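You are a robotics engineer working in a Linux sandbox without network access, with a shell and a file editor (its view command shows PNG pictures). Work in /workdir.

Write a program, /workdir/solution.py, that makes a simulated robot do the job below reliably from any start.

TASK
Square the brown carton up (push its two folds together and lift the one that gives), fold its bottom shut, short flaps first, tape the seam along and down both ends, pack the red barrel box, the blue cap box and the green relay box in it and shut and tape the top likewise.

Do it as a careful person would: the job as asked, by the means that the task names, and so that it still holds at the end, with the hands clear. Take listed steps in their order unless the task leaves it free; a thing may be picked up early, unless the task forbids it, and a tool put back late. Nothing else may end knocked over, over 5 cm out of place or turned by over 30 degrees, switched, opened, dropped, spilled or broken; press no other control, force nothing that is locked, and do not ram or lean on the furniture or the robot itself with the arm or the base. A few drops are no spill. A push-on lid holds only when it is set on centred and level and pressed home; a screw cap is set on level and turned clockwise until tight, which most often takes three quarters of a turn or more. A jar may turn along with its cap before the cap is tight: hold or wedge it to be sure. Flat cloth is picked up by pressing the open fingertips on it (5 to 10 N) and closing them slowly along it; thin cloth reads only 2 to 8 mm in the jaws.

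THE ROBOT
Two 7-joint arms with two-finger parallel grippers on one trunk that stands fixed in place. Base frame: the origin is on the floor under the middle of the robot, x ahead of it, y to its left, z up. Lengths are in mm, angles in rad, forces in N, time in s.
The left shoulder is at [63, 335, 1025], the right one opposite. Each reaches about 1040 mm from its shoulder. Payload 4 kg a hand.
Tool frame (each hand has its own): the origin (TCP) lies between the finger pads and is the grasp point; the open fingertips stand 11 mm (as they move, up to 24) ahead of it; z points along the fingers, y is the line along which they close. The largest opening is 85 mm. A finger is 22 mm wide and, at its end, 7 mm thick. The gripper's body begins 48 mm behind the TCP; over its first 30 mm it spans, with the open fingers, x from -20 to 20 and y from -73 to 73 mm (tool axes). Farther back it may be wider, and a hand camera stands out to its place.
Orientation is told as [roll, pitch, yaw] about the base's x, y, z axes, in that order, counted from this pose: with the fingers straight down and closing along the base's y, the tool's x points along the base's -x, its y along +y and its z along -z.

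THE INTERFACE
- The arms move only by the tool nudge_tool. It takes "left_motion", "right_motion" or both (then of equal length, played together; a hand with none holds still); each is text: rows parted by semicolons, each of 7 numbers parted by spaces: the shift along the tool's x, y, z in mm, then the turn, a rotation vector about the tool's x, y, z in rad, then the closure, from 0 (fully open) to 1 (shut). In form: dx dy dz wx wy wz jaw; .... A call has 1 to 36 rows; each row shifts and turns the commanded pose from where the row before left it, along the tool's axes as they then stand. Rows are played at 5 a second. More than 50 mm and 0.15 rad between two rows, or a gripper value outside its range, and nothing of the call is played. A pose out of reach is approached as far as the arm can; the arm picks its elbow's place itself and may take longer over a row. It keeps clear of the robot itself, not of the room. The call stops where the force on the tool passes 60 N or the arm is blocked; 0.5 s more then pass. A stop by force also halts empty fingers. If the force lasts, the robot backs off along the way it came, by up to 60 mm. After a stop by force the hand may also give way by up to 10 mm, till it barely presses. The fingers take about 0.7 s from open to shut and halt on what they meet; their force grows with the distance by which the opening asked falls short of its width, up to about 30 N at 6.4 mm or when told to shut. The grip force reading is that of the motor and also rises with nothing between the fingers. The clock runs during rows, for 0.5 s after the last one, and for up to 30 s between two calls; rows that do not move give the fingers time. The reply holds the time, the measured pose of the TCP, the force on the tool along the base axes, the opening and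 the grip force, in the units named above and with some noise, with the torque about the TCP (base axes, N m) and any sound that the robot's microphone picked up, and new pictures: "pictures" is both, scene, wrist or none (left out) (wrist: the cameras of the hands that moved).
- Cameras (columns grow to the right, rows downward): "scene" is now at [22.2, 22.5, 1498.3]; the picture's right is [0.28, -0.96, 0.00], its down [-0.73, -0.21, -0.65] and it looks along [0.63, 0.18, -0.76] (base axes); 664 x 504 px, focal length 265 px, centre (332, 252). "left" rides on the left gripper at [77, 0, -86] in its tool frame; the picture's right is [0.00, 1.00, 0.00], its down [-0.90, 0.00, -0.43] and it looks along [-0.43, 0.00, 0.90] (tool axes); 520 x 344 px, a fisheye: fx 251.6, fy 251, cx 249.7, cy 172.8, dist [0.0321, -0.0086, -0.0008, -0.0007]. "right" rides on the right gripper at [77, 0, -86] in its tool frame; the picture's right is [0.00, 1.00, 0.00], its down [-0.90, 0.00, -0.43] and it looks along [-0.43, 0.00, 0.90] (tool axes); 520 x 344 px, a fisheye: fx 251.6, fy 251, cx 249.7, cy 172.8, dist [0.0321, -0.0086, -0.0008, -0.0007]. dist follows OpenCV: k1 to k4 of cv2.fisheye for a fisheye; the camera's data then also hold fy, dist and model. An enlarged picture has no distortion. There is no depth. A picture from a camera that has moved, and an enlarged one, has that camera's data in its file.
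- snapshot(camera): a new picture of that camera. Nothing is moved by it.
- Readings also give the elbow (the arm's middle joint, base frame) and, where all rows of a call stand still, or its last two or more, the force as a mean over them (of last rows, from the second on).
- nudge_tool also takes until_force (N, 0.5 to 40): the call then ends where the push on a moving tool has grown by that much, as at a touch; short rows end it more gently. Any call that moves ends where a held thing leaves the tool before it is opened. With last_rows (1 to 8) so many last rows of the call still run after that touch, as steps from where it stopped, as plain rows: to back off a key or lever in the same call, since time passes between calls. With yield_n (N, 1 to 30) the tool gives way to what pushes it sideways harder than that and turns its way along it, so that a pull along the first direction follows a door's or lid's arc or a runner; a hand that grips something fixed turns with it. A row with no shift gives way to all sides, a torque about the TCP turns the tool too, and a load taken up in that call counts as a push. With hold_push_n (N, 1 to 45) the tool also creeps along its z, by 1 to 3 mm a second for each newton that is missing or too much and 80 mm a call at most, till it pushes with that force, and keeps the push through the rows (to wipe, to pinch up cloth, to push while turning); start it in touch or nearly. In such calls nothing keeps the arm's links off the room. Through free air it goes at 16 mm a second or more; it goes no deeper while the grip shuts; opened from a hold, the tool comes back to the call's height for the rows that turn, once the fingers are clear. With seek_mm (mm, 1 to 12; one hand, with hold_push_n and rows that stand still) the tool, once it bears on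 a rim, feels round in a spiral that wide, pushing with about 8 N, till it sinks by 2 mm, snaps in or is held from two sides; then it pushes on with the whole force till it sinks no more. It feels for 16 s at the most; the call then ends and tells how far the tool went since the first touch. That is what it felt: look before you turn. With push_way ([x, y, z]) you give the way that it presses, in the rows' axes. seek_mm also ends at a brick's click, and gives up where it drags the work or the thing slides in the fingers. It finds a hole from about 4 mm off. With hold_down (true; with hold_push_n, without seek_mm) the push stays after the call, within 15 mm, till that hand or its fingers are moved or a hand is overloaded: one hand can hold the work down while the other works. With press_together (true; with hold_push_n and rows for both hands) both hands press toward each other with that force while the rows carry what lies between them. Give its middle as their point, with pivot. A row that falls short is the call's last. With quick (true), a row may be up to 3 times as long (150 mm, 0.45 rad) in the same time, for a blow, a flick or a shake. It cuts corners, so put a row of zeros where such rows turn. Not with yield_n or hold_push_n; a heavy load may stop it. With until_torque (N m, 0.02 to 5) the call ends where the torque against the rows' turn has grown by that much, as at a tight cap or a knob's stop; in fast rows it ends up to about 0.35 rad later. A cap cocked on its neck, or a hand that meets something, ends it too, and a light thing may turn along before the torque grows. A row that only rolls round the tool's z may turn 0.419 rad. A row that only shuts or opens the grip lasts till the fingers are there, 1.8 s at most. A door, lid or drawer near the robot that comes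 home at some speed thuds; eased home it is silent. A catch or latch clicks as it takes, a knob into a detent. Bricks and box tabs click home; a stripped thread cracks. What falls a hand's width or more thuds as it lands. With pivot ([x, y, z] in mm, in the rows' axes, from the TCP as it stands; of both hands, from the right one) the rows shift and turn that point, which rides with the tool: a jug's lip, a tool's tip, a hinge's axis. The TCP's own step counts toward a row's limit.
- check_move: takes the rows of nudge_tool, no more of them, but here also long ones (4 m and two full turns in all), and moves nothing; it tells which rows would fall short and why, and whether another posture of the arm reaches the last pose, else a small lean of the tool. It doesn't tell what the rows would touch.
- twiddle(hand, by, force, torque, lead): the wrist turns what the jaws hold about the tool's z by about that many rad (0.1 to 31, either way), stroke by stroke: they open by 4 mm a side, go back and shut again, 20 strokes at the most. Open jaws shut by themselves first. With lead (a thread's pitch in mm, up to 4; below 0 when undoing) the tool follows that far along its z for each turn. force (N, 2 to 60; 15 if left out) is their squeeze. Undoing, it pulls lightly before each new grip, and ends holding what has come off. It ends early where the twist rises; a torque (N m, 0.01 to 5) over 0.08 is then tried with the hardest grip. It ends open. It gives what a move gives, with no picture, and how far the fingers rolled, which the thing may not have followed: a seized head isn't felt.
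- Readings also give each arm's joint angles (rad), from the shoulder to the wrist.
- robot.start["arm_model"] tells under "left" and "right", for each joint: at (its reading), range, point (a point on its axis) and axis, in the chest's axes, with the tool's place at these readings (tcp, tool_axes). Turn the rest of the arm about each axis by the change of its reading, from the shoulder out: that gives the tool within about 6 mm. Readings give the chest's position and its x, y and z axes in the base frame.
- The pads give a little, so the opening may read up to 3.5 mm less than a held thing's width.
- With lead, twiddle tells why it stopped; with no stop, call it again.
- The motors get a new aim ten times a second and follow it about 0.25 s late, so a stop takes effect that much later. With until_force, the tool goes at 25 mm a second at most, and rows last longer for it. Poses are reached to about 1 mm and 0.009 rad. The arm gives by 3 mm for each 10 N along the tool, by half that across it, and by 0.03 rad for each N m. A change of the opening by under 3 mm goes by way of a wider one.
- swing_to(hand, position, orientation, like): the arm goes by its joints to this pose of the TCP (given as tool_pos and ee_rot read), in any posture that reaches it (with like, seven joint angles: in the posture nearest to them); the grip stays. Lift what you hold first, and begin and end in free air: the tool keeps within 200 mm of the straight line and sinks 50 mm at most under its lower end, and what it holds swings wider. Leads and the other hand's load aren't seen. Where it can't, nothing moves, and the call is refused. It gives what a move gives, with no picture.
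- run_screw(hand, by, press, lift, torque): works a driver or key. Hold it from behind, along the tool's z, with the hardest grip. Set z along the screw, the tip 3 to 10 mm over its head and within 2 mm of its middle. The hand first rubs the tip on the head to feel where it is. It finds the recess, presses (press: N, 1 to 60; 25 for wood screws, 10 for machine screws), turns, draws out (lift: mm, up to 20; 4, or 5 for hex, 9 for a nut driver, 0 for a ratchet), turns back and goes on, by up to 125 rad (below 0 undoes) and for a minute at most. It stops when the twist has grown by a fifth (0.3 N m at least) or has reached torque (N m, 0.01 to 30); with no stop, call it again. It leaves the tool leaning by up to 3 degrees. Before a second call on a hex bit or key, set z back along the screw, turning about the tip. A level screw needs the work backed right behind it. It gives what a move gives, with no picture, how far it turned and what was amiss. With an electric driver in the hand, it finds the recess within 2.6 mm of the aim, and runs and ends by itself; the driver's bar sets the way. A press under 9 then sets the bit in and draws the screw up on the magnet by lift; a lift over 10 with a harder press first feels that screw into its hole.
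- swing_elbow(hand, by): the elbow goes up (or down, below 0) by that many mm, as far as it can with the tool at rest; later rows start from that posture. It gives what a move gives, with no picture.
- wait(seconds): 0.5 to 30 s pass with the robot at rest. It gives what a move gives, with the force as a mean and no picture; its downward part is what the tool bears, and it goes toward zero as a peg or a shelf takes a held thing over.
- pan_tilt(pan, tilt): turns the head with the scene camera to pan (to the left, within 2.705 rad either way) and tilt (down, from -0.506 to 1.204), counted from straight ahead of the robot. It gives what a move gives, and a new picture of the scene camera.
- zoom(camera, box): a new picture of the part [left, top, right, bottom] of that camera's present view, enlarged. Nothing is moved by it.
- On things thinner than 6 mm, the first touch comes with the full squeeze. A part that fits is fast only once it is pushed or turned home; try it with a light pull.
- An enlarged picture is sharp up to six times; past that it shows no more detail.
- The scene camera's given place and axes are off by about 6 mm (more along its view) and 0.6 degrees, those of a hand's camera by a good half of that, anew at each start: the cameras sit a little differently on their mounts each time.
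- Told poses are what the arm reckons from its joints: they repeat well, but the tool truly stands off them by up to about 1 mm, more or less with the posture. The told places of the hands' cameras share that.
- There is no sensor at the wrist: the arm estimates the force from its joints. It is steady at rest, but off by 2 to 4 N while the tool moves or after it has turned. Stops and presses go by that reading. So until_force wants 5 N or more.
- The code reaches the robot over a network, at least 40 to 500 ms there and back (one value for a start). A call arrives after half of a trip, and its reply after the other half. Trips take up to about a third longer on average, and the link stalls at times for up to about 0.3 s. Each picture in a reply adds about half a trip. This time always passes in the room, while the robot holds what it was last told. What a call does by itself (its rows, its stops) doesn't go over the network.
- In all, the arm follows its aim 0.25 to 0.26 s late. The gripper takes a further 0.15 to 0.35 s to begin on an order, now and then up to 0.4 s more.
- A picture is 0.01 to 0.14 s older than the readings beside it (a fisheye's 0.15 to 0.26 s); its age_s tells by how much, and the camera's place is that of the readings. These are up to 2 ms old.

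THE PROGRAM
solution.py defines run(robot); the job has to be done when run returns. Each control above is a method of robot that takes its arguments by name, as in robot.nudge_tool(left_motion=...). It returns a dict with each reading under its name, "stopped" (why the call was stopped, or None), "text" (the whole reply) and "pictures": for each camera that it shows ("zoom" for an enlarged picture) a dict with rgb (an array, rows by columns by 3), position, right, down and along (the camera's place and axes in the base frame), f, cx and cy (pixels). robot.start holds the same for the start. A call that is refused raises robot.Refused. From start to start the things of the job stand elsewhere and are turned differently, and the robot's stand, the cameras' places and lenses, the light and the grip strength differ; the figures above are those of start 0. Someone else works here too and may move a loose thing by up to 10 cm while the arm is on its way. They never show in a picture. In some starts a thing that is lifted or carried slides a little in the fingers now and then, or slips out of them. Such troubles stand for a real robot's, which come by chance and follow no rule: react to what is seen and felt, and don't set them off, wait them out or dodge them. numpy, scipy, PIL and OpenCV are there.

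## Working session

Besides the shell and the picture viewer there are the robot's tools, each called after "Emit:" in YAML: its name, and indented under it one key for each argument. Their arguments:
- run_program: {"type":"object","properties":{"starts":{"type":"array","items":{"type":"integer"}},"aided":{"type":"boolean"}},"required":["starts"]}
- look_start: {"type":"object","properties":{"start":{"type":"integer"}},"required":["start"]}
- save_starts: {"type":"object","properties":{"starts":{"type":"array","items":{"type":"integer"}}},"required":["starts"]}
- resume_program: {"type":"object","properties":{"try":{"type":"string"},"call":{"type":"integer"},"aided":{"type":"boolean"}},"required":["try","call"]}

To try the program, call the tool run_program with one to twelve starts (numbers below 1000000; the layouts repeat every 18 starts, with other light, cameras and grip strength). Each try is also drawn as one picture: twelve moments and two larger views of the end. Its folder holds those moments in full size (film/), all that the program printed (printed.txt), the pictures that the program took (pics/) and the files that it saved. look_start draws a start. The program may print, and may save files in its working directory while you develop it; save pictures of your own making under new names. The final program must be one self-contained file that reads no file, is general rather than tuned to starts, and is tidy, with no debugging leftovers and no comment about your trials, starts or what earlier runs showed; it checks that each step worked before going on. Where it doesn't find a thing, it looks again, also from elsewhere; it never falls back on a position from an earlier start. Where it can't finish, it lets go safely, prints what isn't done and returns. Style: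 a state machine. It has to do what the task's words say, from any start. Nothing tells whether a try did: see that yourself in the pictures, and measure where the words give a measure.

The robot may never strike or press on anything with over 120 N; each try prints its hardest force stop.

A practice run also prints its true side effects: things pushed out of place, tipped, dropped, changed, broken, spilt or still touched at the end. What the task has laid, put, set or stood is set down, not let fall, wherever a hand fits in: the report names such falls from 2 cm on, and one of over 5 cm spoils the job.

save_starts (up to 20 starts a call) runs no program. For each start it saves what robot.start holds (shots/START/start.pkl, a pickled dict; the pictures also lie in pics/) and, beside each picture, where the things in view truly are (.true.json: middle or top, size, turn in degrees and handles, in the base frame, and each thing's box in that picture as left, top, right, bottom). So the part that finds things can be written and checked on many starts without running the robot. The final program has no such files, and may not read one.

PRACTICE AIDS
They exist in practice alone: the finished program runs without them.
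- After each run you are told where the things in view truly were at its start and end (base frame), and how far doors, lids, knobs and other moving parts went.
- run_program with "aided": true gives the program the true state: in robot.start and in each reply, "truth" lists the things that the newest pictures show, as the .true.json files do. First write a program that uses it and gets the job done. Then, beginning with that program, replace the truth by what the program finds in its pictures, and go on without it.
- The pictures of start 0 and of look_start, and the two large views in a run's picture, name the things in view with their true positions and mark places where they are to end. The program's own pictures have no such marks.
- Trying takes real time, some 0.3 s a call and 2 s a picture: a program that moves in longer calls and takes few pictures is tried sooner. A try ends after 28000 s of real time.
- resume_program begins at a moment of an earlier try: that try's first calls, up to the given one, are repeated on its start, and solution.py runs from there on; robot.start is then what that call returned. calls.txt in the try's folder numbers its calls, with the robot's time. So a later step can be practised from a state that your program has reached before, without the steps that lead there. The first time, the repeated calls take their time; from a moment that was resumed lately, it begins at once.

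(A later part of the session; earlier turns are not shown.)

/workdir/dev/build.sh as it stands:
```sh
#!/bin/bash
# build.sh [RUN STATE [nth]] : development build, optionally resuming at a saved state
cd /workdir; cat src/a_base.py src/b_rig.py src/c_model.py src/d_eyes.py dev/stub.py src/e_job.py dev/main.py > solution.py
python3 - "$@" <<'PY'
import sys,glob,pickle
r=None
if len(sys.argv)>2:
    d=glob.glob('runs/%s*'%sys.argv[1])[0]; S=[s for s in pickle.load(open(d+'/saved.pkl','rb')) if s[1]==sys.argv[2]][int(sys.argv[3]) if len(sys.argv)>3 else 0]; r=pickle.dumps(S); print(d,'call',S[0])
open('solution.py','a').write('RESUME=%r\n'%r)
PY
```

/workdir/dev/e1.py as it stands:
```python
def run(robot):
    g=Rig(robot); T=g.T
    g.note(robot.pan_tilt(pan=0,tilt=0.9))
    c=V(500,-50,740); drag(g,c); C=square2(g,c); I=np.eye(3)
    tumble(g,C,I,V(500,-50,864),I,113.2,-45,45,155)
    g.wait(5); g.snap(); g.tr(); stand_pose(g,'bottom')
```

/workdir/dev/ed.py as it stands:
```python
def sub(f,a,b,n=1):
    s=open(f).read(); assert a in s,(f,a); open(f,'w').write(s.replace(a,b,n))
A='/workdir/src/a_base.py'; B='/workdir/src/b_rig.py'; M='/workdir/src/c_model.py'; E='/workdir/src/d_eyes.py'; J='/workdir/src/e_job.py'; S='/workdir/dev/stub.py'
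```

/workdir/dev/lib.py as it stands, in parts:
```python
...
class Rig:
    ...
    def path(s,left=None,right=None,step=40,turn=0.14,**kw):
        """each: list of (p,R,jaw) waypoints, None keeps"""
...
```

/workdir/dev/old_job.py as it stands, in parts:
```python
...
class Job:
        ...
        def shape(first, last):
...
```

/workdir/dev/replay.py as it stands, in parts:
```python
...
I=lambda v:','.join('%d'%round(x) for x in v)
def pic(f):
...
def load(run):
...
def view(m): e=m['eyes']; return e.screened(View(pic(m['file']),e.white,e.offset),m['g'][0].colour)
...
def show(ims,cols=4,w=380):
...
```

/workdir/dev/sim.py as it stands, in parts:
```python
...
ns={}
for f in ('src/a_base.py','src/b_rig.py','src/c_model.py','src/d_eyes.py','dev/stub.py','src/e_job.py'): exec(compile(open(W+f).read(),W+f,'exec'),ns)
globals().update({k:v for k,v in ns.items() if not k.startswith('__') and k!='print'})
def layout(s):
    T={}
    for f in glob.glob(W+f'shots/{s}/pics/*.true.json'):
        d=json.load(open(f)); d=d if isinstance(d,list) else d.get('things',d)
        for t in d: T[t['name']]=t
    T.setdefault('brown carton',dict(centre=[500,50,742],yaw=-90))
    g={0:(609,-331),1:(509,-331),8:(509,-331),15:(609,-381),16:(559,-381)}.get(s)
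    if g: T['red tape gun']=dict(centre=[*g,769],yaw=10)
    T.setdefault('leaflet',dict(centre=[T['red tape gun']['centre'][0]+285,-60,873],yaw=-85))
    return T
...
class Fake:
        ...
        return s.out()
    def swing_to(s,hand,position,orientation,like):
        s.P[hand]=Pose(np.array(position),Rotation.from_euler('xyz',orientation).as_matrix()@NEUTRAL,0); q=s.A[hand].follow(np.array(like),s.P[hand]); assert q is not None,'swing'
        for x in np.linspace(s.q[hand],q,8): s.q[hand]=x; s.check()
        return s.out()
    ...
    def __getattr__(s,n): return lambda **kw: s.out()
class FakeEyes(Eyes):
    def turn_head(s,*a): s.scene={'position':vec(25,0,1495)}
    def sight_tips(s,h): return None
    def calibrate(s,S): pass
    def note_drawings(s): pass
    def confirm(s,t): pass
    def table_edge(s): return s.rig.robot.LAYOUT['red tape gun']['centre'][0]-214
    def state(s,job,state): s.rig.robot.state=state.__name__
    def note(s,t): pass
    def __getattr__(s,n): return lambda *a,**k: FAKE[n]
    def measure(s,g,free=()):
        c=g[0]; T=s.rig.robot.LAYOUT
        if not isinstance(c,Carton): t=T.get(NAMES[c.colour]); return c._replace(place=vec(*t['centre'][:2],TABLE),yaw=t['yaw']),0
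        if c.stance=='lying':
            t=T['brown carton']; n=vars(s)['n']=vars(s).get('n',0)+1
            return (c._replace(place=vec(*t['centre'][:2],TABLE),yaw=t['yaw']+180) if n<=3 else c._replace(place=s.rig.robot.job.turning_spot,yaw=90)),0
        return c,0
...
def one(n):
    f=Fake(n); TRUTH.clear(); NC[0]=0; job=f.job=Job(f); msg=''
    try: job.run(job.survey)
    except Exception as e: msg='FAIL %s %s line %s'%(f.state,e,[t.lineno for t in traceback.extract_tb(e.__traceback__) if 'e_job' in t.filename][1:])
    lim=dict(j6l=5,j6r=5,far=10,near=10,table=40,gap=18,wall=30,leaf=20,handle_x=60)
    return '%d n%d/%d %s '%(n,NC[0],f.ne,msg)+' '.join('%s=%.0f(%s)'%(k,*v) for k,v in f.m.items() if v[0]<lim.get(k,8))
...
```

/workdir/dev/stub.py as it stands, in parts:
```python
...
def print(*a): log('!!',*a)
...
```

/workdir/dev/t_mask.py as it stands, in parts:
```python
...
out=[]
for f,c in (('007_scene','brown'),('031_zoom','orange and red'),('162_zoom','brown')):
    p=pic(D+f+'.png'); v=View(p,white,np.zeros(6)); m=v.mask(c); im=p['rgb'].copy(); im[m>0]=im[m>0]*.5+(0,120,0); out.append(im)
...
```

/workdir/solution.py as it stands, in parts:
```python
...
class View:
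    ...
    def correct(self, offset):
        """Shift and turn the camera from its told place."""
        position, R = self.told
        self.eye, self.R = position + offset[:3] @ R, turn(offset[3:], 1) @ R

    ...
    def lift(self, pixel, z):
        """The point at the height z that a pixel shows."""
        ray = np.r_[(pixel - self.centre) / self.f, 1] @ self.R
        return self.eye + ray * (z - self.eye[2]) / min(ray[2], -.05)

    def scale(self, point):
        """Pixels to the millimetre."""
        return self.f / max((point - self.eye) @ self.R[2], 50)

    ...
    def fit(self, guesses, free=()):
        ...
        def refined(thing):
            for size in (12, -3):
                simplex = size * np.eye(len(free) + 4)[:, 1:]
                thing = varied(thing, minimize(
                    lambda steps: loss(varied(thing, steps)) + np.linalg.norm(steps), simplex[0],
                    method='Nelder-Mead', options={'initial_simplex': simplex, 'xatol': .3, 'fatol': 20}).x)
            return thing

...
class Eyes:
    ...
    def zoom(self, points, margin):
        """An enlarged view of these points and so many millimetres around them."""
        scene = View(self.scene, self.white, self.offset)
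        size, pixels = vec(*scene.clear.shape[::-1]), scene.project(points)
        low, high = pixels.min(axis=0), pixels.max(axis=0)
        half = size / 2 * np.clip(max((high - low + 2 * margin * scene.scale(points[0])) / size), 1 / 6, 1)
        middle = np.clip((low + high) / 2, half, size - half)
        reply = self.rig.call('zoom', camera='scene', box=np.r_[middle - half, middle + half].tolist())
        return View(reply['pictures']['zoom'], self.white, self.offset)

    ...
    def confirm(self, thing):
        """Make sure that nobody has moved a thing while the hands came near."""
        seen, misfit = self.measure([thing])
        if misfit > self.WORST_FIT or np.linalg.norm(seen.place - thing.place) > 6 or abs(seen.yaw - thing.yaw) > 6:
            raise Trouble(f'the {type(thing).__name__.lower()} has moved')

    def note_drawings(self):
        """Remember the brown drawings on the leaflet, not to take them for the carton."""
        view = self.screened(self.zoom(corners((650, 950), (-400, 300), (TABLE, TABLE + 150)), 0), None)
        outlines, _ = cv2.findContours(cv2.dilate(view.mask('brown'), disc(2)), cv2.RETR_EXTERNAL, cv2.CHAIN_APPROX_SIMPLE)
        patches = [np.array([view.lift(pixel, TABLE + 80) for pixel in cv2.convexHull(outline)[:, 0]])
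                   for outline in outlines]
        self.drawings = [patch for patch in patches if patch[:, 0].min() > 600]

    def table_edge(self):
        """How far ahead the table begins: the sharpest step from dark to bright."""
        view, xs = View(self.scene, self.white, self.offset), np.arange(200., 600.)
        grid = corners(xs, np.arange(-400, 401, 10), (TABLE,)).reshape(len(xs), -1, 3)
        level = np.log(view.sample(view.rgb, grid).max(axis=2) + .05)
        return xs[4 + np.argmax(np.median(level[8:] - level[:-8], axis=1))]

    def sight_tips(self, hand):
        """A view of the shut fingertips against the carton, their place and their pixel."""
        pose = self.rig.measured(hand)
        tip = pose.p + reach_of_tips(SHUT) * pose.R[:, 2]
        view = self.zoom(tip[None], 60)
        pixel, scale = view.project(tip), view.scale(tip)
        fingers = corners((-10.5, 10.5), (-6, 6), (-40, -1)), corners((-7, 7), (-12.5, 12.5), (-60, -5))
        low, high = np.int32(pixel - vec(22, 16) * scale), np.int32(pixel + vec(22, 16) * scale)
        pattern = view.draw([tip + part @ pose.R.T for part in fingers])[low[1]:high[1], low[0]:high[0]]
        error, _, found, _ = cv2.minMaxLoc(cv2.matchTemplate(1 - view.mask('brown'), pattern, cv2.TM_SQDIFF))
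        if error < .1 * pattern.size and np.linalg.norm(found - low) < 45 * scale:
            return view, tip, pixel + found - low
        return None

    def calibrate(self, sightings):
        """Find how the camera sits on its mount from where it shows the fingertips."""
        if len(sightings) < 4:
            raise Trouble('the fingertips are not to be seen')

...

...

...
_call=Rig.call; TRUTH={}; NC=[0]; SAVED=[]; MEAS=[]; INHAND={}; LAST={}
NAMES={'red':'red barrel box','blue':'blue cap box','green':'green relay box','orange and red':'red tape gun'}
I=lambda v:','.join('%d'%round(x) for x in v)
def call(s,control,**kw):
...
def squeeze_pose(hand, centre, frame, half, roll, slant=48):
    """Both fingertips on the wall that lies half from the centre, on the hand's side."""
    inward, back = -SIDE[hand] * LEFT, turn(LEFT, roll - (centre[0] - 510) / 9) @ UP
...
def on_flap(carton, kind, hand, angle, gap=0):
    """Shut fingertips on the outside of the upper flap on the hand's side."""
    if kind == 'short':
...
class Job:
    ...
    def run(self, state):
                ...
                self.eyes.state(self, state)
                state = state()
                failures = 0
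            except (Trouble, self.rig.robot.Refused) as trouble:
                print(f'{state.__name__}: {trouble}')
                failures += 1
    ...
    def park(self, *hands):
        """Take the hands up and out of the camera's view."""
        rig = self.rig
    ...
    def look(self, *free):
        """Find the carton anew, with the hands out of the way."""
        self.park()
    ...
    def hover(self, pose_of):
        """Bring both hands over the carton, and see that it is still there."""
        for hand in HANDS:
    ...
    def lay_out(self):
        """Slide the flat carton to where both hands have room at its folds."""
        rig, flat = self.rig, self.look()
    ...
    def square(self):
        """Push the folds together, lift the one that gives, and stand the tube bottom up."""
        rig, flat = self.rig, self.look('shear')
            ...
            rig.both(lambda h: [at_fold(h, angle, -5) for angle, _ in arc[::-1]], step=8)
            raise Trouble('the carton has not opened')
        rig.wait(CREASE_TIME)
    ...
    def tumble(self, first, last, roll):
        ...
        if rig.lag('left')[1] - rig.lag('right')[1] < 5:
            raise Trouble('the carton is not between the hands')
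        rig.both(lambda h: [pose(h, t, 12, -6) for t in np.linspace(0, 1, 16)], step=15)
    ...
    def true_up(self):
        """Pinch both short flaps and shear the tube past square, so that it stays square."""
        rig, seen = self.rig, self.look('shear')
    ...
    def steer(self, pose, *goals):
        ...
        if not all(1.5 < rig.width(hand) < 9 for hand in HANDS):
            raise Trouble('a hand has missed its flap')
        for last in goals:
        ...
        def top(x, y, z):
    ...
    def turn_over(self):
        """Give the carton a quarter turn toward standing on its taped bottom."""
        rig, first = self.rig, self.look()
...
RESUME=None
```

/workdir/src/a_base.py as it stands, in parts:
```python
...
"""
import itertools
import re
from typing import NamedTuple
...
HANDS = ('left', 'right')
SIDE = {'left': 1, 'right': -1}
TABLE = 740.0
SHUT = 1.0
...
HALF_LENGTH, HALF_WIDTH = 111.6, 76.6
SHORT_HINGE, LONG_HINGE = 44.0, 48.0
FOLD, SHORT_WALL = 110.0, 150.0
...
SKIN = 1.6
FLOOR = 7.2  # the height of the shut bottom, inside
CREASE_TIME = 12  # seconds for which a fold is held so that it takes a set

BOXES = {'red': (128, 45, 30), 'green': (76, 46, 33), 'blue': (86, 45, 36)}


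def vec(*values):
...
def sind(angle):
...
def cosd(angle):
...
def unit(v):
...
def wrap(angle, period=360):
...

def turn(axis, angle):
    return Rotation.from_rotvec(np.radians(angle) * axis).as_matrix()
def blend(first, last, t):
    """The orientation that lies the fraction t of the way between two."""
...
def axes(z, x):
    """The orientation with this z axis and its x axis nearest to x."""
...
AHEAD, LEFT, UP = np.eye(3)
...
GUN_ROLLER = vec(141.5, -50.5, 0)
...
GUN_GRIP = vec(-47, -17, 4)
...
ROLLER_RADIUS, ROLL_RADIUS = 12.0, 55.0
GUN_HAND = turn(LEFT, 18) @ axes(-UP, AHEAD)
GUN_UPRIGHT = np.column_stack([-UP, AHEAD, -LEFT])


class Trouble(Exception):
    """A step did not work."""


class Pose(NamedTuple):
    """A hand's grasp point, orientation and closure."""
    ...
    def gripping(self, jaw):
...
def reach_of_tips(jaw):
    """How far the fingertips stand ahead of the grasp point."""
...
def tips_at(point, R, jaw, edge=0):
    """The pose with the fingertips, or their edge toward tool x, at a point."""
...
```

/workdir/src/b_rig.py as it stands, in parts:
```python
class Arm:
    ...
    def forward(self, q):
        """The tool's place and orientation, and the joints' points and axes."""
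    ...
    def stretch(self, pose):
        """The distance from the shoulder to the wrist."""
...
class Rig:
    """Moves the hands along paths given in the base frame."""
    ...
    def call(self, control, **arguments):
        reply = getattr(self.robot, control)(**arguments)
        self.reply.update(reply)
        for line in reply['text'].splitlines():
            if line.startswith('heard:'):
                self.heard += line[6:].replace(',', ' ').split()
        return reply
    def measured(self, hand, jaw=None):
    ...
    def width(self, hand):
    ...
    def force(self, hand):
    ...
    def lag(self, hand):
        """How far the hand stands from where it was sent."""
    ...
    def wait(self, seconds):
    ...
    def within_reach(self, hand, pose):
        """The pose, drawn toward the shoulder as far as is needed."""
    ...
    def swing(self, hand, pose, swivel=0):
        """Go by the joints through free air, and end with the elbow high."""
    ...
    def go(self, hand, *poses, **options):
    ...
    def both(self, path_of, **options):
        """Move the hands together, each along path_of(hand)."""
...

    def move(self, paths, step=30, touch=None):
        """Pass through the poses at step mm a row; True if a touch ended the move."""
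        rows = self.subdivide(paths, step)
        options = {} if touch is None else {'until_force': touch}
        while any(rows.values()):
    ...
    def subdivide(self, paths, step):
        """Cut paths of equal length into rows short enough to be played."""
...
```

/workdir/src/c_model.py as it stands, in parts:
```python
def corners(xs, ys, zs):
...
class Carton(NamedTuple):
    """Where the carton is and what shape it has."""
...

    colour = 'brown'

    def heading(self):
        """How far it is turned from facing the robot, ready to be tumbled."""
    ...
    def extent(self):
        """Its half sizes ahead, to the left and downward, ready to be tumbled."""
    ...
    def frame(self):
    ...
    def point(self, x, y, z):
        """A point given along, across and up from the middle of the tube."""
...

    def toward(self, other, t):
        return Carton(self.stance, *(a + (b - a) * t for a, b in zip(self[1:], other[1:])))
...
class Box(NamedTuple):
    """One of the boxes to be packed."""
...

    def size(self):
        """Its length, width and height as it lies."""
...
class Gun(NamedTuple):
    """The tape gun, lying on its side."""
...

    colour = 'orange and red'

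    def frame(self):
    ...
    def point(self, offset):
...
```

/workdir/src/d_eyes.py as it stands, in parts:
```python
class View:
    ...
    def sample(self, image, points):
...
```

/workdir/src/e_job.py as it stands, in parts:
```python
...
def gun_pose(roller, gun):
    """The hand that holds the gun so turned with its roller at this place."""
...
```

View /workdir/pics/m.png

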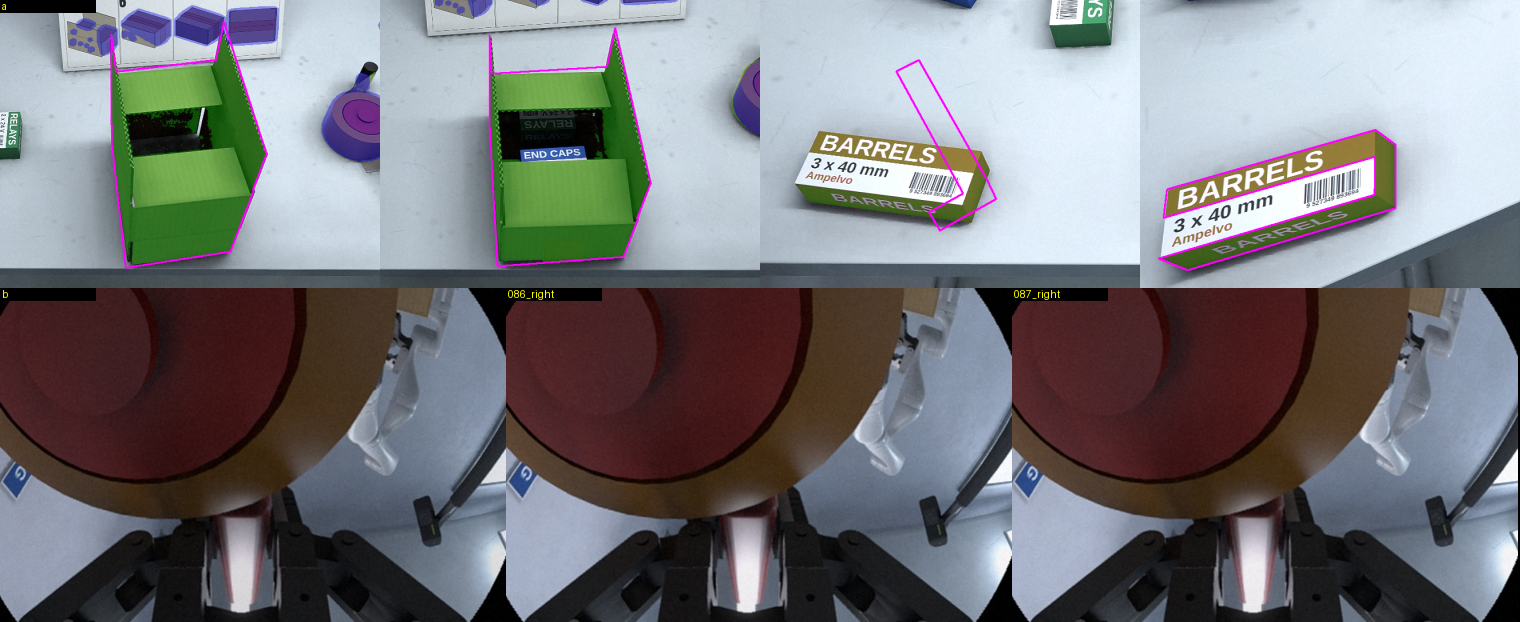

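```bash
cd /workdir/dev; python3 - <<'EOF'
from replay import *
ims=[]
for run in ('046_start3','046_start7'):
    L=list(load(run))
    for m in L:
        if m['state']=='lay_gun_down':
            v=view(m); c=m['r']; hsv=cv2.cvtColor(v.rgb,cv2.COLOR_RGB2HSV); ims.append(pic(m['file'])['rgb'])
            prof=[(x,0) for x in range(108,-110,-18)]+[(-113.2,-z) for z in range(5,100,7)]
            for y in (10,50):
                P=np.array([[c.point(x,s*y,49.6+z) for s in (-1,1)] for x,z in prof]); print(y,I(100*v.sample(hsv,P)[...,1].mean(axis=1)))
    out=[]
    for m in L:
        if m['state']=='fold_short':
            v=view(m); c=m['r']
            P=np.array([[c.point(x+dx,y,SHORT_HINGE+4) for dx in (-12,0,12) for y in (-60,-50)] for x in (-75,0,75)]); b=np.median(v.sample(v.rgb,P)[...,0],axis=1); out.append('%.1f'%(min(b[0],b[2])/b[1]))
    print(out)
show(ims,3,500)
EOF
```

```text
10 67,69,69,68,68,68,68,68,67,67,65,63,61,56,56,55,54,54,54,54,52,47,35,35,34,34,34
50 5,38,38,38,38,38,39,38,39,38,38,39,37,36,34,34,34,35,35,35,35,34,34,34,34,34,33
10 67,68,67,68,68,68,67,66,65,64,63,60,56,55,51,51,52,51,50,51,53,51,52,53,51,50,52
50 3,38,38,38,38,38,39,38,38,39,38,39,36,35,33,33,35,34,35,34,33,34,34,34,33,33,9
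['0.9', '0.9', '3.4', '3.4', '3.4', '3.0', '2.4', '2.3', '2.8', '0.9', '0.8', '3.0']
10 69,69,68,68,68,67,67,66,65,63,60,57,54,40,32,30,29,30,30,30,31,31,36,35,35,34,34
50 28,40,40,40,40,40,40,40,40,40,39,40,36,35,35,35,35,35,35,36,35,36,36,34,34,34,34
['0.9', '0.8', '2.6', '2.6', '2.3', '2.6']
```

View /workdir/pics/m.png

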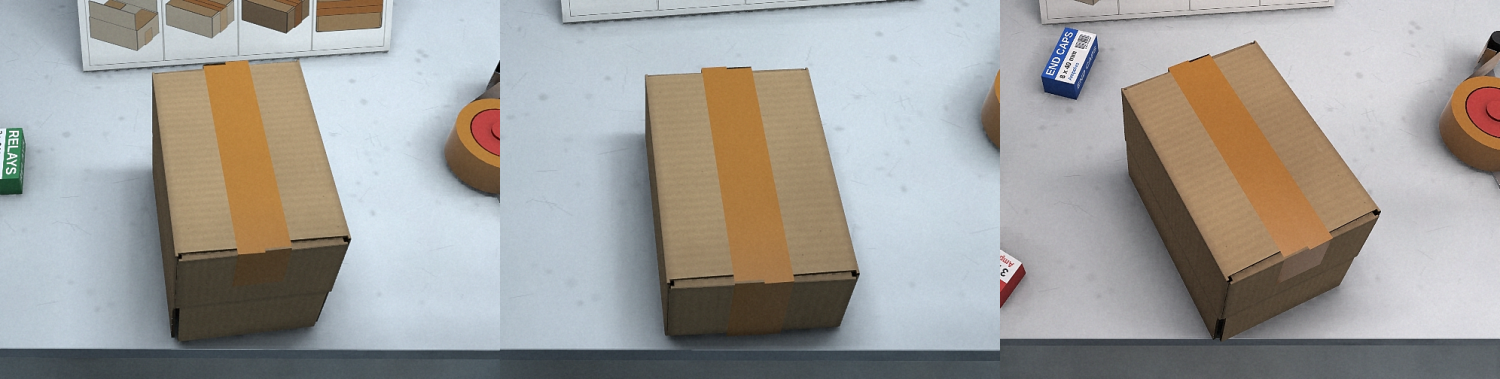

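```bash
cd /workdir
python3 - <<'EOF'
import sys; sys.path.insert(0,'/workdir/dev'); sys.argv=sys.argv[:1]
from sim import *
print([(n,*map(int,layout(n)['red tape gun']['centre'][:2])) for n in range(18)])
f=Fake(0); A=f.A['right']; wall=HALF_LENGTH+SKIN+ROLLER_RADIUS
for st in ('inverted','upright'):
  for x in (376,426,476,526,576):
    for y in (-46,-85):
        out=[]; y0=((495 if st=='upright' else 515)-x)/5.8
        for d in (-6,-3,0,3,6):
            c=Carton(st,vec(x,y,TABLE),y0+d)
            roll=lambda x,z,lean,y=0: gun_pose(c.point(x,y,LONG_HINGE+SKIN+z),c.frame()@turn(LEFT,lean)@GUN_UPRIGHT)
            far=max(A.stretch(roll(*p)) for p in ((wall+5,-40,45),(wall-13,2,45),(wall+2,0,40)))
            near=min(A.stretch(roll(*p)) for p in ((-wall-4,5,-72),(-wall-4,-6,-72),(13-wall,-41,-72),(-wall-30,-42,-41)))
            out.append('%d/%d'%(near-243,733-far))
        print(st[:3],x,y,'%.0f'%y0,*out)
EOF
```

```text
[(0, 609, -331), (1, 509, -331), (2, 609, -331), (3, 559, -431), (4, 559, -431), (5, 509, -431), (6, 559, -381), (7, 459, -431), (8, 509, -331), (9, 559, -431), (10, 659, -381), (11, 559, -331), (12, 559, -431), (13, 559, -381), (14, 459, -431), (15, 609, -381), (16, 559, -381), (17, 559, -431)]
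inv 376 -46 24 -19/102 0/89 17/77 36/65 55/54
inv 376 -85 24 -6/105 12/93 30/82 48/71 67/61
inv 426 -46 15 -24/91 -6/78 12/64 30/51 49/39
inv 426 -85 15 -14/92 4/79 22/67 41/54 60/43
inv 476 -46 7 -25/84 -8/69 8/55 26/40 44/27
inv 476 -85 7 -19/82 -1/68 16/54 34/41 53/28
inv 526 -46 -2 -17/80 -4/64 10/48 25/33 42/18
inv 526 -85 -2 -17/76 -2/61 13/46 30/31 48/17
inv 576 -46 -11 1/79 10/62 20/45 33/29 46/12
inv 576 -85 -11 -5/74 6/58 18/41 32/25 48/10
upr 376 -46 21 -12/100 4/87 20/74 38/62 55/51
upr 376 -85 21 0/102 16/90 32/78 49/67 66/56
upr 426 -46 12 -15/91 0/77 15/63 32/50 49/37
upr 426 -85 12 -7/90 8/77 25/65 42/52 59/40
upr 476 -46 3 -14/85 0/70 13/55 29/41 45/27
upr 476 -85 3 -10/82 4/68 19/54 36/41 53/27
upr 526 -46 -5 -3/82 6/66 18/50 31/35 45/20
upr 526 -85 -5 -6/78 6/62 19/47 34/32 49/18
upr 576 -46 -14 19/82 24/65 32/48 41/32 52/16
upr 576 -85 -14 10/77 18/60 28/44 39/28 52/13
```

```bash
cd /workdir; mkdir -p bak; cp -r src bak/src046; cat > src/d_eyes.py <<'EOF'


def disc(radius):
    return cv2.getStructuringElement(cv2.MORPH_ELLIPSE, (2 * round(radius) + 1,) * 2)


def white_of(picture):
    """The colour in which a picture shows white things."""
    level = picture['rgb'].min(axis=2)
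    return np.median(picture['rgb'][level >= np.percentile(level, 85)], axis=0)


class View:
    """A picture without distortion, and what can be told from it."""

    # Middle and half width of the hue, and the least saturation.
    COLOURS = {'brown': (32, 18, .2), 'orange and red': (15, 32, .28),
               'red': (0, 16, .35), 'green': (130, 45, .3), 'blue': (222, 25, .55)}

    def __init__(self, picture, white, offset=np.zeros(6)):
        self.rgb = cv2.GaussianBlur(np.float32(picture['rgb'] / white), (0, 0), .8)
        self.f, self.centre = picture['f'], vec(picture['cx'], picture['cy']) - .5
        self.told = vec(*picture['position']), np.array([picture[k] for k in ('right', 'down', 'along')])
        self.correct(offset)
        self.clear = np.ones(self.rgb.shape[:2], np.uint8)  # where nothing else is in the way

    def correct(self, offset):
        """Shift and turn the camera from its told place."""
        position, R = self.told
        self.eye, self.R = position + offset[:3] @ R, turn(offset[3:], 1) @ R

    def project(self, points):
        local = (points - self.eye) @ self.R.T
        return self.centre + self.f * local[..., :2] / np.maximum(local[..., 2:], 50)

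    def lift(self, pixel, z):
        """The point at the height z that a pixel shows."""
        ray = np.r_[(pixel - self.centre) / self.f, 1] @ self.R
        return self.eye + ray * (z - self.eye[2]) / min(ray[2], -.05)

    def scale(self, point):
        """Pixels to the millimetre."""
        return self.f / max((point - self.eye) @ self.R[2], 150)

    def colours_at(self, points):
        pixels = np.float32(self.project(points))
        return cv2.remap(self.rgb, pixels[..., 0], pixels[..., 1], cv2.INTER_LINEAR)

    def draw(self, solids):
        canvas = np.zeros_like(self.clear)
        for solid in solids:
            cv2.fillConvexPoly(canvas, cv2.convexHull(np.int32(self.project(solid) * 16)), 1, shift=4)
        return canvas

    def mask(self, colour):
        middle, half, least = self.COLOURS[colour]
        hue, saturation, value = cv2.split(cv2.cvtColor(self.rgb, cv2.COLOR_RGB2HSV))
        return ((np.abs(wrap(hue - middle)) < half) & (saturation > least) & (value > .04)) * self.clear

    def patches(self, colour):
        """The middles of the largest patches of a colour over the table."""
        mask = cv2.morphologyEx(self.mask(colour), cv2.MORPH_CLOSE, disc(3))
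        _, _, stats, middles = cv2.connectedComponentsWithStats(mask)
        return [middles[k] for k in 1 + np.argsort(-stats[1:, cv2.CC_STAT_AREA])
                if np.all(np.abs(self.lift(middles[k], TABLE + 30)[:2] - (570, 0)) < (400, 650))][:3]

    def evidence(self, thing):
        """1 where the picture has the thing's colour, -1 where it has not, 0 where it is hidden."""
        mask = cv2.morphologyEx(self.mask(thing.colour), cv2.MORPH_CLOSE, disc(3 * self.scale(thing.place)))
        return np.float32(2. * mask - 1) * self.clear

    def misfit(self, thing, unseen=1):
        """The share of a thing's outline that does not fit; unseen if it is all hidden."""
        evidence, scale = self.evidence(thing), self.scale(thing.place)
        inside = self.draw(thing.solids(self.eye))
        around, core = cv2.dilate(inside, disc(10 * scale)) - inside, cv2.erode(inside, disc(15 * scale))
        wrong = np.sum((inside - .6 * core) * (evidence < 0)) + np.sum(around * (evidence > 0))
        doubt = 30 * scale ** 2 + .02 * np.sum(inside * (evidence == 0))
        return (wrong + unseen * doubt) / (np.sum((inside - .6 * core) * self.clear) + doubt)

    def fit(self, guesses, free=()):
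        """Vary the place, yaw and free fields of the best guesses till an outline covers its colour."""
        scale = self.scale(guesses[0].place)
        evidence = cv2.GaussianBlur(self.evidence(guesses[0]), (0, 0), max(1, 1.5 * scale))

        def varied(thing, steps):
            turned = {name: getattr(thing, name) + step for name, step in zip(('yaw', *free), steps[2:])}
            return thing._replace(place=thing.place + vec(*steps[:2], 0), **turned)

        def loss(thing):
            return -np.vdot(evidence, np.float32(self.draw(thing.solids(self.eye)))) / scale ** 2

        def refined(thing):
            for size in (12, -3):
                simplex = size * np.eye(len(free) + 4)[:, 1:]
                thing = varied(thing, minimize(
                    lambda steps: loss(varied(thing, steps)) + np.linalg.norm(steps), simplex[0],
                    method='Nelder-Mead', options={'initial_simplex': simplex, 'xatol': .3, 'fatol': 20}).x)
            return thing

        return min(map(refined, sorted(guesses, key=loss)[:6]), key=loss)

    def fit_at(self, pixel, guesses, free=()):
        """Fit the guesses, turned any way, to the patch around a pixel."""
        def centred(thing):
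            middle = np.mean([solid.mean(axis=0) for solid in thing.solids(self.eye)], axis=0)
            return thing._replace(place=thing.place + self.lift(pixel, middle[2]) - middle)

        turns = range(-75, 91, 15) if isinstance(guesses[0], Carton) else range(-170, 181, 10)
        return self.fit([centred(centred(guess._replace(yaw=guess.yaw + angle)))
                         for guess in guesses for angle in turns], free)

    def contrast(self, first, last, across):
        """How much the faintest part of a stripe between two points differs from its sides."""
        offsets = np.add.outer((-45, 0, 45), (-12, -8, 8, 12)).reshape(-1, 1) * across
        colours = np.log(self.colours_at(np.linspace(first, last, 24)[:, None] + offsets) + .02)
        sides = colours.reshape(12, 2, 3, 4, 3).mean(axis=(1, 3))
        return np.linalg.norm(vec(-.5, 1, -.5) @ sides, axis=1).min()


class Eyes:
    """Finds things on the table with the scene camera, and checks the work."""

    HEAD = ((0, .9), (.45, .95), (-.45, .95))
    WORST_FIT = .24
    # The fingers, body and camera of a hand, in the tool's axes.
    HAND = (corners((-15, 15), (-58, 58), (-30, 27)), corners((-26, 26), (-77, 77), (-100, -20)),
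            corners((-62, 62), (-47, 47), (-135, -60)), corners((30, 105), (-40, 40), (-135, -72)))

    def __init__(self, rig):
        self.rig = rig
        self.offset = np.zeros(6)  # of the scene camera on its mount
        self.white = {camera: white_of(picture) for camera, picture in rig.reply['pictures'].items()}
        self.scene = None
        self.known = {}  # the carton and the gun, by colour
        self.drawings = []

    def turn_head(self, pan, tilt):
        self.scene = self.rig.call('pan_tilt', pan=pan, tilt=tilt)['pictures']['scene']
        self.white['scene'] = white_of(self.scene)

    def overview(self):
        return View(self.scene, self.white['scene'], self.offset)

    def zoom(self, points, margin):
        """An enlarged view of these points and so many millimetres around them."""
        scene = self.overview()
        size, pixels = vec(*scene.clear.shape[::-1]), scene.project(points)
        low, high = pixels.min(axis=0), pixels.max(axis=0)
        half = size / 2 * np.clip(max((high - low + 2 * margin * scene.scale(points[0])) / size), 1 / 6, 1)
        middle = np.clip((low + high) / 2, half, size - half)
        reply = self.rig.call('zoom', camera='scene', box=np.r_[middle - half, middle + half].tolist())
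        return View(reply['pictures']['zoom'], self.white['scene'], self.offset)

    def from_hand(self, hand):
        reply = self.rig.call('zoom', camera=hand, box=[20, 5, 480, 339])
        return View(reply['pictures']['zoom'], self.white[hand])

    def screened(self, view, colour):
        """The view, less the arms and the known things of other colours."""
        solids = [solid for other in self.known.values() if other.colour != colour
                  for solid in other.solids(view.eye)]
        hidden = cv2.dilate(view.draw(solids + self.drawings), disc(2))
        for hand, arm in self.rig.arms.items():
            p, R, joints, _ = arm.forward(self.rig.joints(hand))
            hidden |= view.draw([p + part @ R.T for part in self.HAND])
            chain = [joints[1], joints[3], joints[5], p - 150 * R[:, 2]]
            for point in np.vstack(np.linspace(chain[:-1], chain[1:], 12)):
                cv2.circle(hidden, np.int32(view.project(point)).tolist(), round(56 * view.scale(point)), 1, -1)
        view.clear = 1 - hidden
        return view

    def view_of(self, things):
        eye = vec(*self.scene['position'])
        points = np.vstack([solid for thing in things for solid in thing.solids(eye)])
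        return self.screened(self.zoom(points, 35), things[0].colour)

    def measure(self, guesses, free=()):
        """The thing near the guesses, or None if it is not there."""
        for _ in range(2):
            view = self.view_of(guesses)
            thing = view.fit(guesses, free)
            if distance(thing, guesses[0]) < 20:
                break
            guesses = [thing]
        if view.misfit(thing) > self.WORST_FIT:
            return None
        if not isinstance(thing, Box):
            self.known[thing.colour] = thing
        return thing

    def search(self, *guesses, free=()):
        """Look for a thing all over the table, with the head turned several ways."""
        for head in self.HEAD:
            self.turn_head(*head)
            view = self.screened(self.overview(), guesses[0].colour)
            fits = sorted((view.fit_at(patch, guesses, free) for patch in view.patches(guesses[0].colour)),
                          key=view.misfit)
            thing = next(filter(None, (self.measure([fit], free) for fit in fits)), None)
            if head != self.HEAD[0]:
                self.turn_head(*self.HEAD[0])
            if thing:
                return thing
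        raise Trouble(f'the {guesses[0].name} is not to be seen')

    def find(self, *guesses, free=()):
        """Look for a thing where it should be, and else all over the table."""
        return self.measure(guesses, free) or self.search(*guesses, free=free)

    def confirm(self, thing):
        """Make sure that nobody has moved a thing while the hands came near."""
        view = self.view_of([thing])
        seen, misfit = view.fit([thing]), view.misfit(thing, unseen=0)
        shifted = distance(seen, thing) > 6 or abs(seen.yaw - thing.yaw) > 6
        if misfit > 1.5 * self.WORST_FIT or shifted and misfit > view.misfit(seen, unseen=0) + .02:
            raise Trouble(f'the {thing.name} has moved')

    def note_drawings(self):
        """Remember the brown drawings on the leaflet, not to take them for the carton."""
        view = self.screened(self.zoom(corners((650, 950), (-400, 300), (TABLE, TABLE + 150)), 0), None)
        mask = cv2.dilate(view.mask('brown'), disc(2))
        patches = [np.array([view.lift(pixel, TABLE + 80) for pixel in cv2.convexHull(outline)[:, 0]])
                   for outline in cv2.findContours(mask, cv2.RETR_EXTERNAL, cv2.CHAIN_APPROX_SIMPLE)[0]]
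        self.drawings = [patch for patch in patches if patch[:, 0].min() > 600]

    def table_edge(self):
        """How far ahead the table begins: the sharpest step from dark to bright."""
        xs = np.arange(200., 600.)
        grid = corners(xs, np.arange(-400, 401, 10), (TABLE,)).reshape(len(xs), -1, 3)
        level = np.log(self.overview().colours_at(grid).max(axis=2) + .05)
        return xs[4 + np.argmax(np.median(level[8:] - level[:-8], axis=1))]

    def sight_tips(self, hand):
        """A view of the shut fingertips against the carton, their place and their pixel."""
        pose = self.rig.measured(hand)
        tip = pose.p + reach_of_tips(SHUT) * pose.R[:, 2]
        view = self.zoom(tip[None], 60)
        pixel, scale = view.project(tip), view.scale(tip)
        fingers = corners((-10.5, 10.5), (-6, 6), (-40, -1)), corners((-7, 7), (-12.5, 12.5), (-60, -5))
        low, high = np.int32(pixel - vec(22, 16) * scale), np.int32(pixel + vec(22, 16) * scale)
        pattern = view.draw([tip + part @ pose.R.T for part in fingers])[low[1]:high[1], low[0]:high[0]]
        error, _, found, _ = cv2.minMaxLoc(cv2.matchTemplate(1 - view.mask('brown'), pattern, cv2.TM_SQDIFF))
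        if error < .1 * pattern.size and np.linalg.norm(found - low) < 45 * scale:
            return view, tip, pixel + found - low
        return None

    def calibrate(self, sightings):
        """Find how the scene camera sits on its mount from where it shows the fingertips."""
        if len(sightings) < 4:
            raise Trouble('the fingertips are not to be seen')

        def residuals(offset):
            errors = [offset / (6, 6, 9, .6, .6, .6)]
            for view, tip, pixel in sightings:
                view.correct(offset)
                errors.append((view.project(tip) - pixel) / view.scale(tip) / .7)
            return np.concatenate(errors)

        self.offset = least_squares(residuals, self.offset, loss='soft_l1', f_scale=2).x

    def hub(self):
        """Where the right hand's camera shows the red hub of the gun that it holds."""
        mask = cv2.morphologyEx(self.from_hand('right').mask('red'), cv2.MORPH_OPEN, disc(4))
        outlines = cv2.findContours(mask, cv2.RETR_EXTERNAL, cv2.CHAIN_APPROX_SIMPLE)[0]
        largest = [cv2.convexHull(outline) for outline in sorted(outlines, key=cv2.contourArea)[-1:]]
        return cv2.drawContours(np.zeros_like(mask), largest, -1, 1, cv2.FILLED)
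EOF
cat > src/e_job.py <<'EOF'


def squeeze_pose(hand, centre, frame, half, roll, slant=48):
    """Both fingertips on the wall that lies half from the centre, on the hand's side."""
    inward, back = -SIDE[hand] * LEFT, turn(LEFT, roll - (centre[0] - 510) / 9) @ UP
    R = frame @ axes(inward * cosd(slant) - back * sind(slant), -back)
    return tips_at(centre - frame @ inward * half, R, .18, edge=-1)


def on_flap(carton, kind, hand, angle, gap=0):
    """Shut fingertips on the outside of the upper flap on the hand's side."""
    if kind == 'short':
        hinge, lean, radius = vec(HALF_LENGTH, 0, SHORT_HINGE), .06, 48
    else:
        hinge = vec(0, HALF_WIDTH, LONG_HINGE)
        lean, radius = np.interp(angle, (0, 60), (.2, .58)), np.interp(angle, (45, 90), (57, 45))
    inward = -unit(hinge * (1, 1, 0))
    R = axes(inward * lean - UP, -inward)
    along, normal = UP * cosd(angle) + inward * sind(angle), UP * sind(angle) - inward * cosd(angle)
    tip = hinge + radius * along + (SKIN + 11 * abs(normal @ R[:, 0]) + gap) * normal
    mirror = turn(UP, 0 if hand == 'left' else 180)
    return tips_at(carton.point(*mirror @ tip), carton.frame() @ mirror @ R, SHUT)


def gun_pose(roller, frame):
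    """The hand that holds the gun so turned, with its roller at this place."""
    return Pose(roller + frame @ (GUN_GRIP - GUN_ROLLER), frame @ GUN_HAND, SHUT)


def gun_raising(gun, end):
    """The hand's way from the lying gun to the fraction end of upright.

    Held level, the gun would turn in the fingers, so its roller rests on the table at first.
    """
    first, last = gun.point(GUN_ROLLER), vec(min(gun.place[0], 540), -265, 0)
    path = []
    for t in np.arange(0, end + .01, .05):
        frame = blend(gun.frame(), turn(UP, -15) @ GUN_UPRIGHT, t)
        roller, level = first + (last - first) * t, min(frame[2, 2], 1)
        roller[2] = TABLE - 1 + 27 * level + ROLLER_RADIUS * np.sqrt(1 - level ** 2)
        path.append(gun_pose(roller + UP * (150 * max(0, t - LIFT_OFF) + 3 * (t == 0)), frame))
    return path


class Job:
    """The state machine: each state does one step, checks it and returns the next state."""

    MOST_VISITS = 14
    MOST_SETBACKS = 5  # in a row

    def __init__(self, robot):
        self.rig = Rig(robot)
        self.eyes = Eyes(self.rig)
        self.to_do = ['square the carton', 'fold the bottom shut', 'tape the bottom',
                      *(f'pack the {colour} box' for colour in BOXES), 'fold the top shut', 'tape the top']
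        self.visits = collections.Counter()
        self.interrupted = None  # the state that met the last trouble
        self.carton = self.before_tumble = self.gun = self.gun_home = None
        self.turning_spot = self.taping_spot = self.packing_spot = None
        self.loose, self.packed = [], []
        self.hub = None  # how the gun looked in the hand when it was taken

    def run(self, state):
        setbacks = 0
        while state and setbacks < self.MOST_SETBACKS and self.visits[state] < self.MOST_VISITS:
            working = state != self.recover
            self.visits[state] += working
            try:
                state = self.step(state)
                setbacks *= not working
            except Trouble as trouble:
                print(f'{state.__name__}: {trouble}')
                if working:
                    self.interrupted = state
                state, setbacks = self.recover, setbacks + 1
        if state:
            self.give_up()

    def step(self, state):
        return state()

    def done(self, step):
        self.to_do = [other for other in self.to_do if other != step]

    def upper_side(self):
        return 'top' if self.packed else 'bottom'

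    def recover(self):
        """Free the hands after a trouble, and choose the state to go on from."""
        self.back_off()
        if self.rig.held['right']:
            return self.lay_gun_down
        if self.rig.held['left']:
            return self.pack_box
        return {self.square: self.check_stance, self.turn_over: self.check_stance,
                self.tape: self.inspect_tape, self.lay_gun_down: self.inspect_tape,
                self.pack_box: self.take_box}.get(self.interrupted, self.interrupted)

    def give_up(self):
        """Put down what the hands hold, take them clear, and tell what is not done."""
        steps = [self.back_off, self.rig.held['right'] and self.lay_gun_down,
                 self.rig.held['left'] and self.put_box_back, self.park]
        for step in filter(None, steps):
            try:
                step()
            except Trouble as trouble:
                print(f'{step.__name__}: {trouble}')
        print('Not done:', ', '.join(self.to_do or ['put the tape gun back']))

    # Moves that several states share.

    def back_off(self):
        """Open the empty hands a little, and draw them away from what they may bear on."""
        rig = self.rig
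        low = {h: rig.measured(h, min(rig.aim[h].jaw, .5)) for h in HANDS
               if not rig.held[h] and rig.aim[h].p[2] < TABLE + 260}
        rig.move({h: [pose, rig.within_reach(h, pose.moved(-30 * pose.R[:, 2]))] for h, pose in low.items()}, step=6)

    def park(self):
        """Take the hands up and out of the camera's view."""
        rig = self.rig
        for hand in HANDS:
            aim = rig.aim[hand]
            home = Pose(vec(430, 350 * SIDE[hand], TABLE + 350), axes(-UP, AHEAD), SHUT if rig.held[hand] else .5)
            if aim.p[2] < TABLE + 220:
                rig.go(hand, rig.within_reach(hand, aim.moved(UP * (TABLE + 240 - aim.p[2]))))
            if np.linalg.norm(aim.p - home.p) > 10:
                rig.swing(hand, home)

    def look(self, *free):
        """Find the carton anew, with the hands out of the way."""
        self.park()
        self.carton = self.eyes.find(self.carton, free=free)
        return self.carton

    def hover(self, pose_of):
        """Bring both hands over the carton, and see that it is still there."""
        for hand in HANDS:
            self.rig.swing(hand, pose_of(hand).moved(60 * UP))
        self.rig.both(lambda h: [self.rig.within_reach(h, pose_of(h))])
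        self.eyes.confirm(self.carton)

    def steer(self, pose, *goals):
        """Pinch a flap with each hand, and lead the carton over the table through the goals."""
        rig, first = self.rig, self.carton
        self.hover(lambda h: pose(h, first, 45, .25))
        rig.both(lambda h: [pose(h, first, 0, .25)], guard=15)
        rig.both(lambda h: [pose(h, first, 0, SHUT)])
        if not all(1.5 < rig.width(hand) < 9 for hand in HANDS):
            raise Trouble('a hand has missed its flap')
        for last in goals:
            rig.both(lambda h: [pose(h, first.toward(last, t), 2, SHUT) for t in np.linspace(0, 1, 13)], step=15)
            first = self.carton = last
            if last is not goals[-1]:
                rig.wait(CREASE_TIME)
        rig.both(lambda h: [pose(h, first, 0, SHUT), pose(h, first, 0, .5)])
        rig.both(lambda h: [rig.within_reach(h, pose(h, first, height, .5)) for height in (45, 90)])

    def carry(self, last, roll=0):
        """Come to the carton from both sides, and set it down elsewhere."""
        first = self.carton
        frame, (_, half, height) = turn(UP, first.heading()), first.extent()
        self.hover(lambda h: squeeze_pose(h, first.place + 170 * UP, frame, half + 60, 0))
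        self.rig.both(lambda h: [squeeze_pose(h, first.place + height * UP, frame, half + gap, roll)
                                 for gap in (45, 15)])
        self.tumble(last, roll)

    def tumble(self, last, roll):
        """Squeeze the carton between the hands, turn it from roll to -roll, and set it down."""
        rig, first = self.rig, self.carton
        half = first.extent()[1]

        def pose(hand, t, lift, gap):
            frame = turn(UP, first.heading() * (1 - t) + wrap(last.yaw, 90) * t)
            height = first.extent() @ np.abs(turn(LEFT, 2 * roll * t) @ UP)
            centre = first.place + (last.place - first.place) * t + UP * (height + lift)
            return squeeze_pose(hand, centre, frame, half + gap, roll * (1 - 2 * t))

        rig.both(lambda h: [pose(h, 0, 0, -6)], step=5)
        if rig.lag('left')[1] - rig.lag('right')[1] < 5:
            raise Trouble('the carton is not between the hands')
        self.before_tumble, self.carton = first, last
        rig.both(lambda h: [pose(h, t, 12 if roll else 3, -6) for t in np.linspace(0, 1, 16)], step=15)
        rig.both(lambda h: [pose(h, 1, -2, -6)], step=3)
        rig.both(lambda h: [pose(h, 1, 0, 25)], step=5)
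        rig.both(lambda h: [squeeze_pose(h, last.place + 230 * UP, turn(UP, wrap(last.yaw, 90)), half + 60, 0)])

    def pick(self, hand, thing, grasp, widths):
        """Close a hand on a thing that lies on the table, and check that it is between the fingers."""
        rig = self.rig
        rig.swing(hand, grasp.moved(200 * UP), swivel=30 * (hand == 'right'))
        rig.go(hand, rig.within_reach(hand, grasp.moved(55 * UP)))
        self.eyes.confirm(thing)
        rig.go(hand, grasp, guard=15)
        rig.go(hand, grasp.gripping(SHUT))
        if not widths[0] < rig.width(hand) < widths[1]:
            rig.go(hand, grasp)
            raise Trouble(f'the {thing.name} is not well between the fingers')
        rig.held[hand] = rig.width(hand)

    def put(self, hand, *path, jaw):
        """Slide what a hand holds along a path close over the table, and let it go."""
        self.rig.go(hand, *(pose.gripping(SHUT) for pose in path), step=12)
        self.rig.held[hand] = None
        self.rig.go(hand, path[-1].gripping(jaw))

    # Squaring the carton.

    def survey(self):
        """Find the things, calibrate the camera and choose where to work."""
        rig, eyes = self.rig, self.eyes
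        self.park()
        flat = self.carton = eyes.search(Carton('lying', TABLE * UP, 90, shear=88))
        sightings = []
        for across, height in ((-50, 60), (55, 60), (-45, 260)):
            for hand in HANDS:
                behind = flat.place + flat.frame() @ vec(120 * SIDE[hand] - 75, across, 0)
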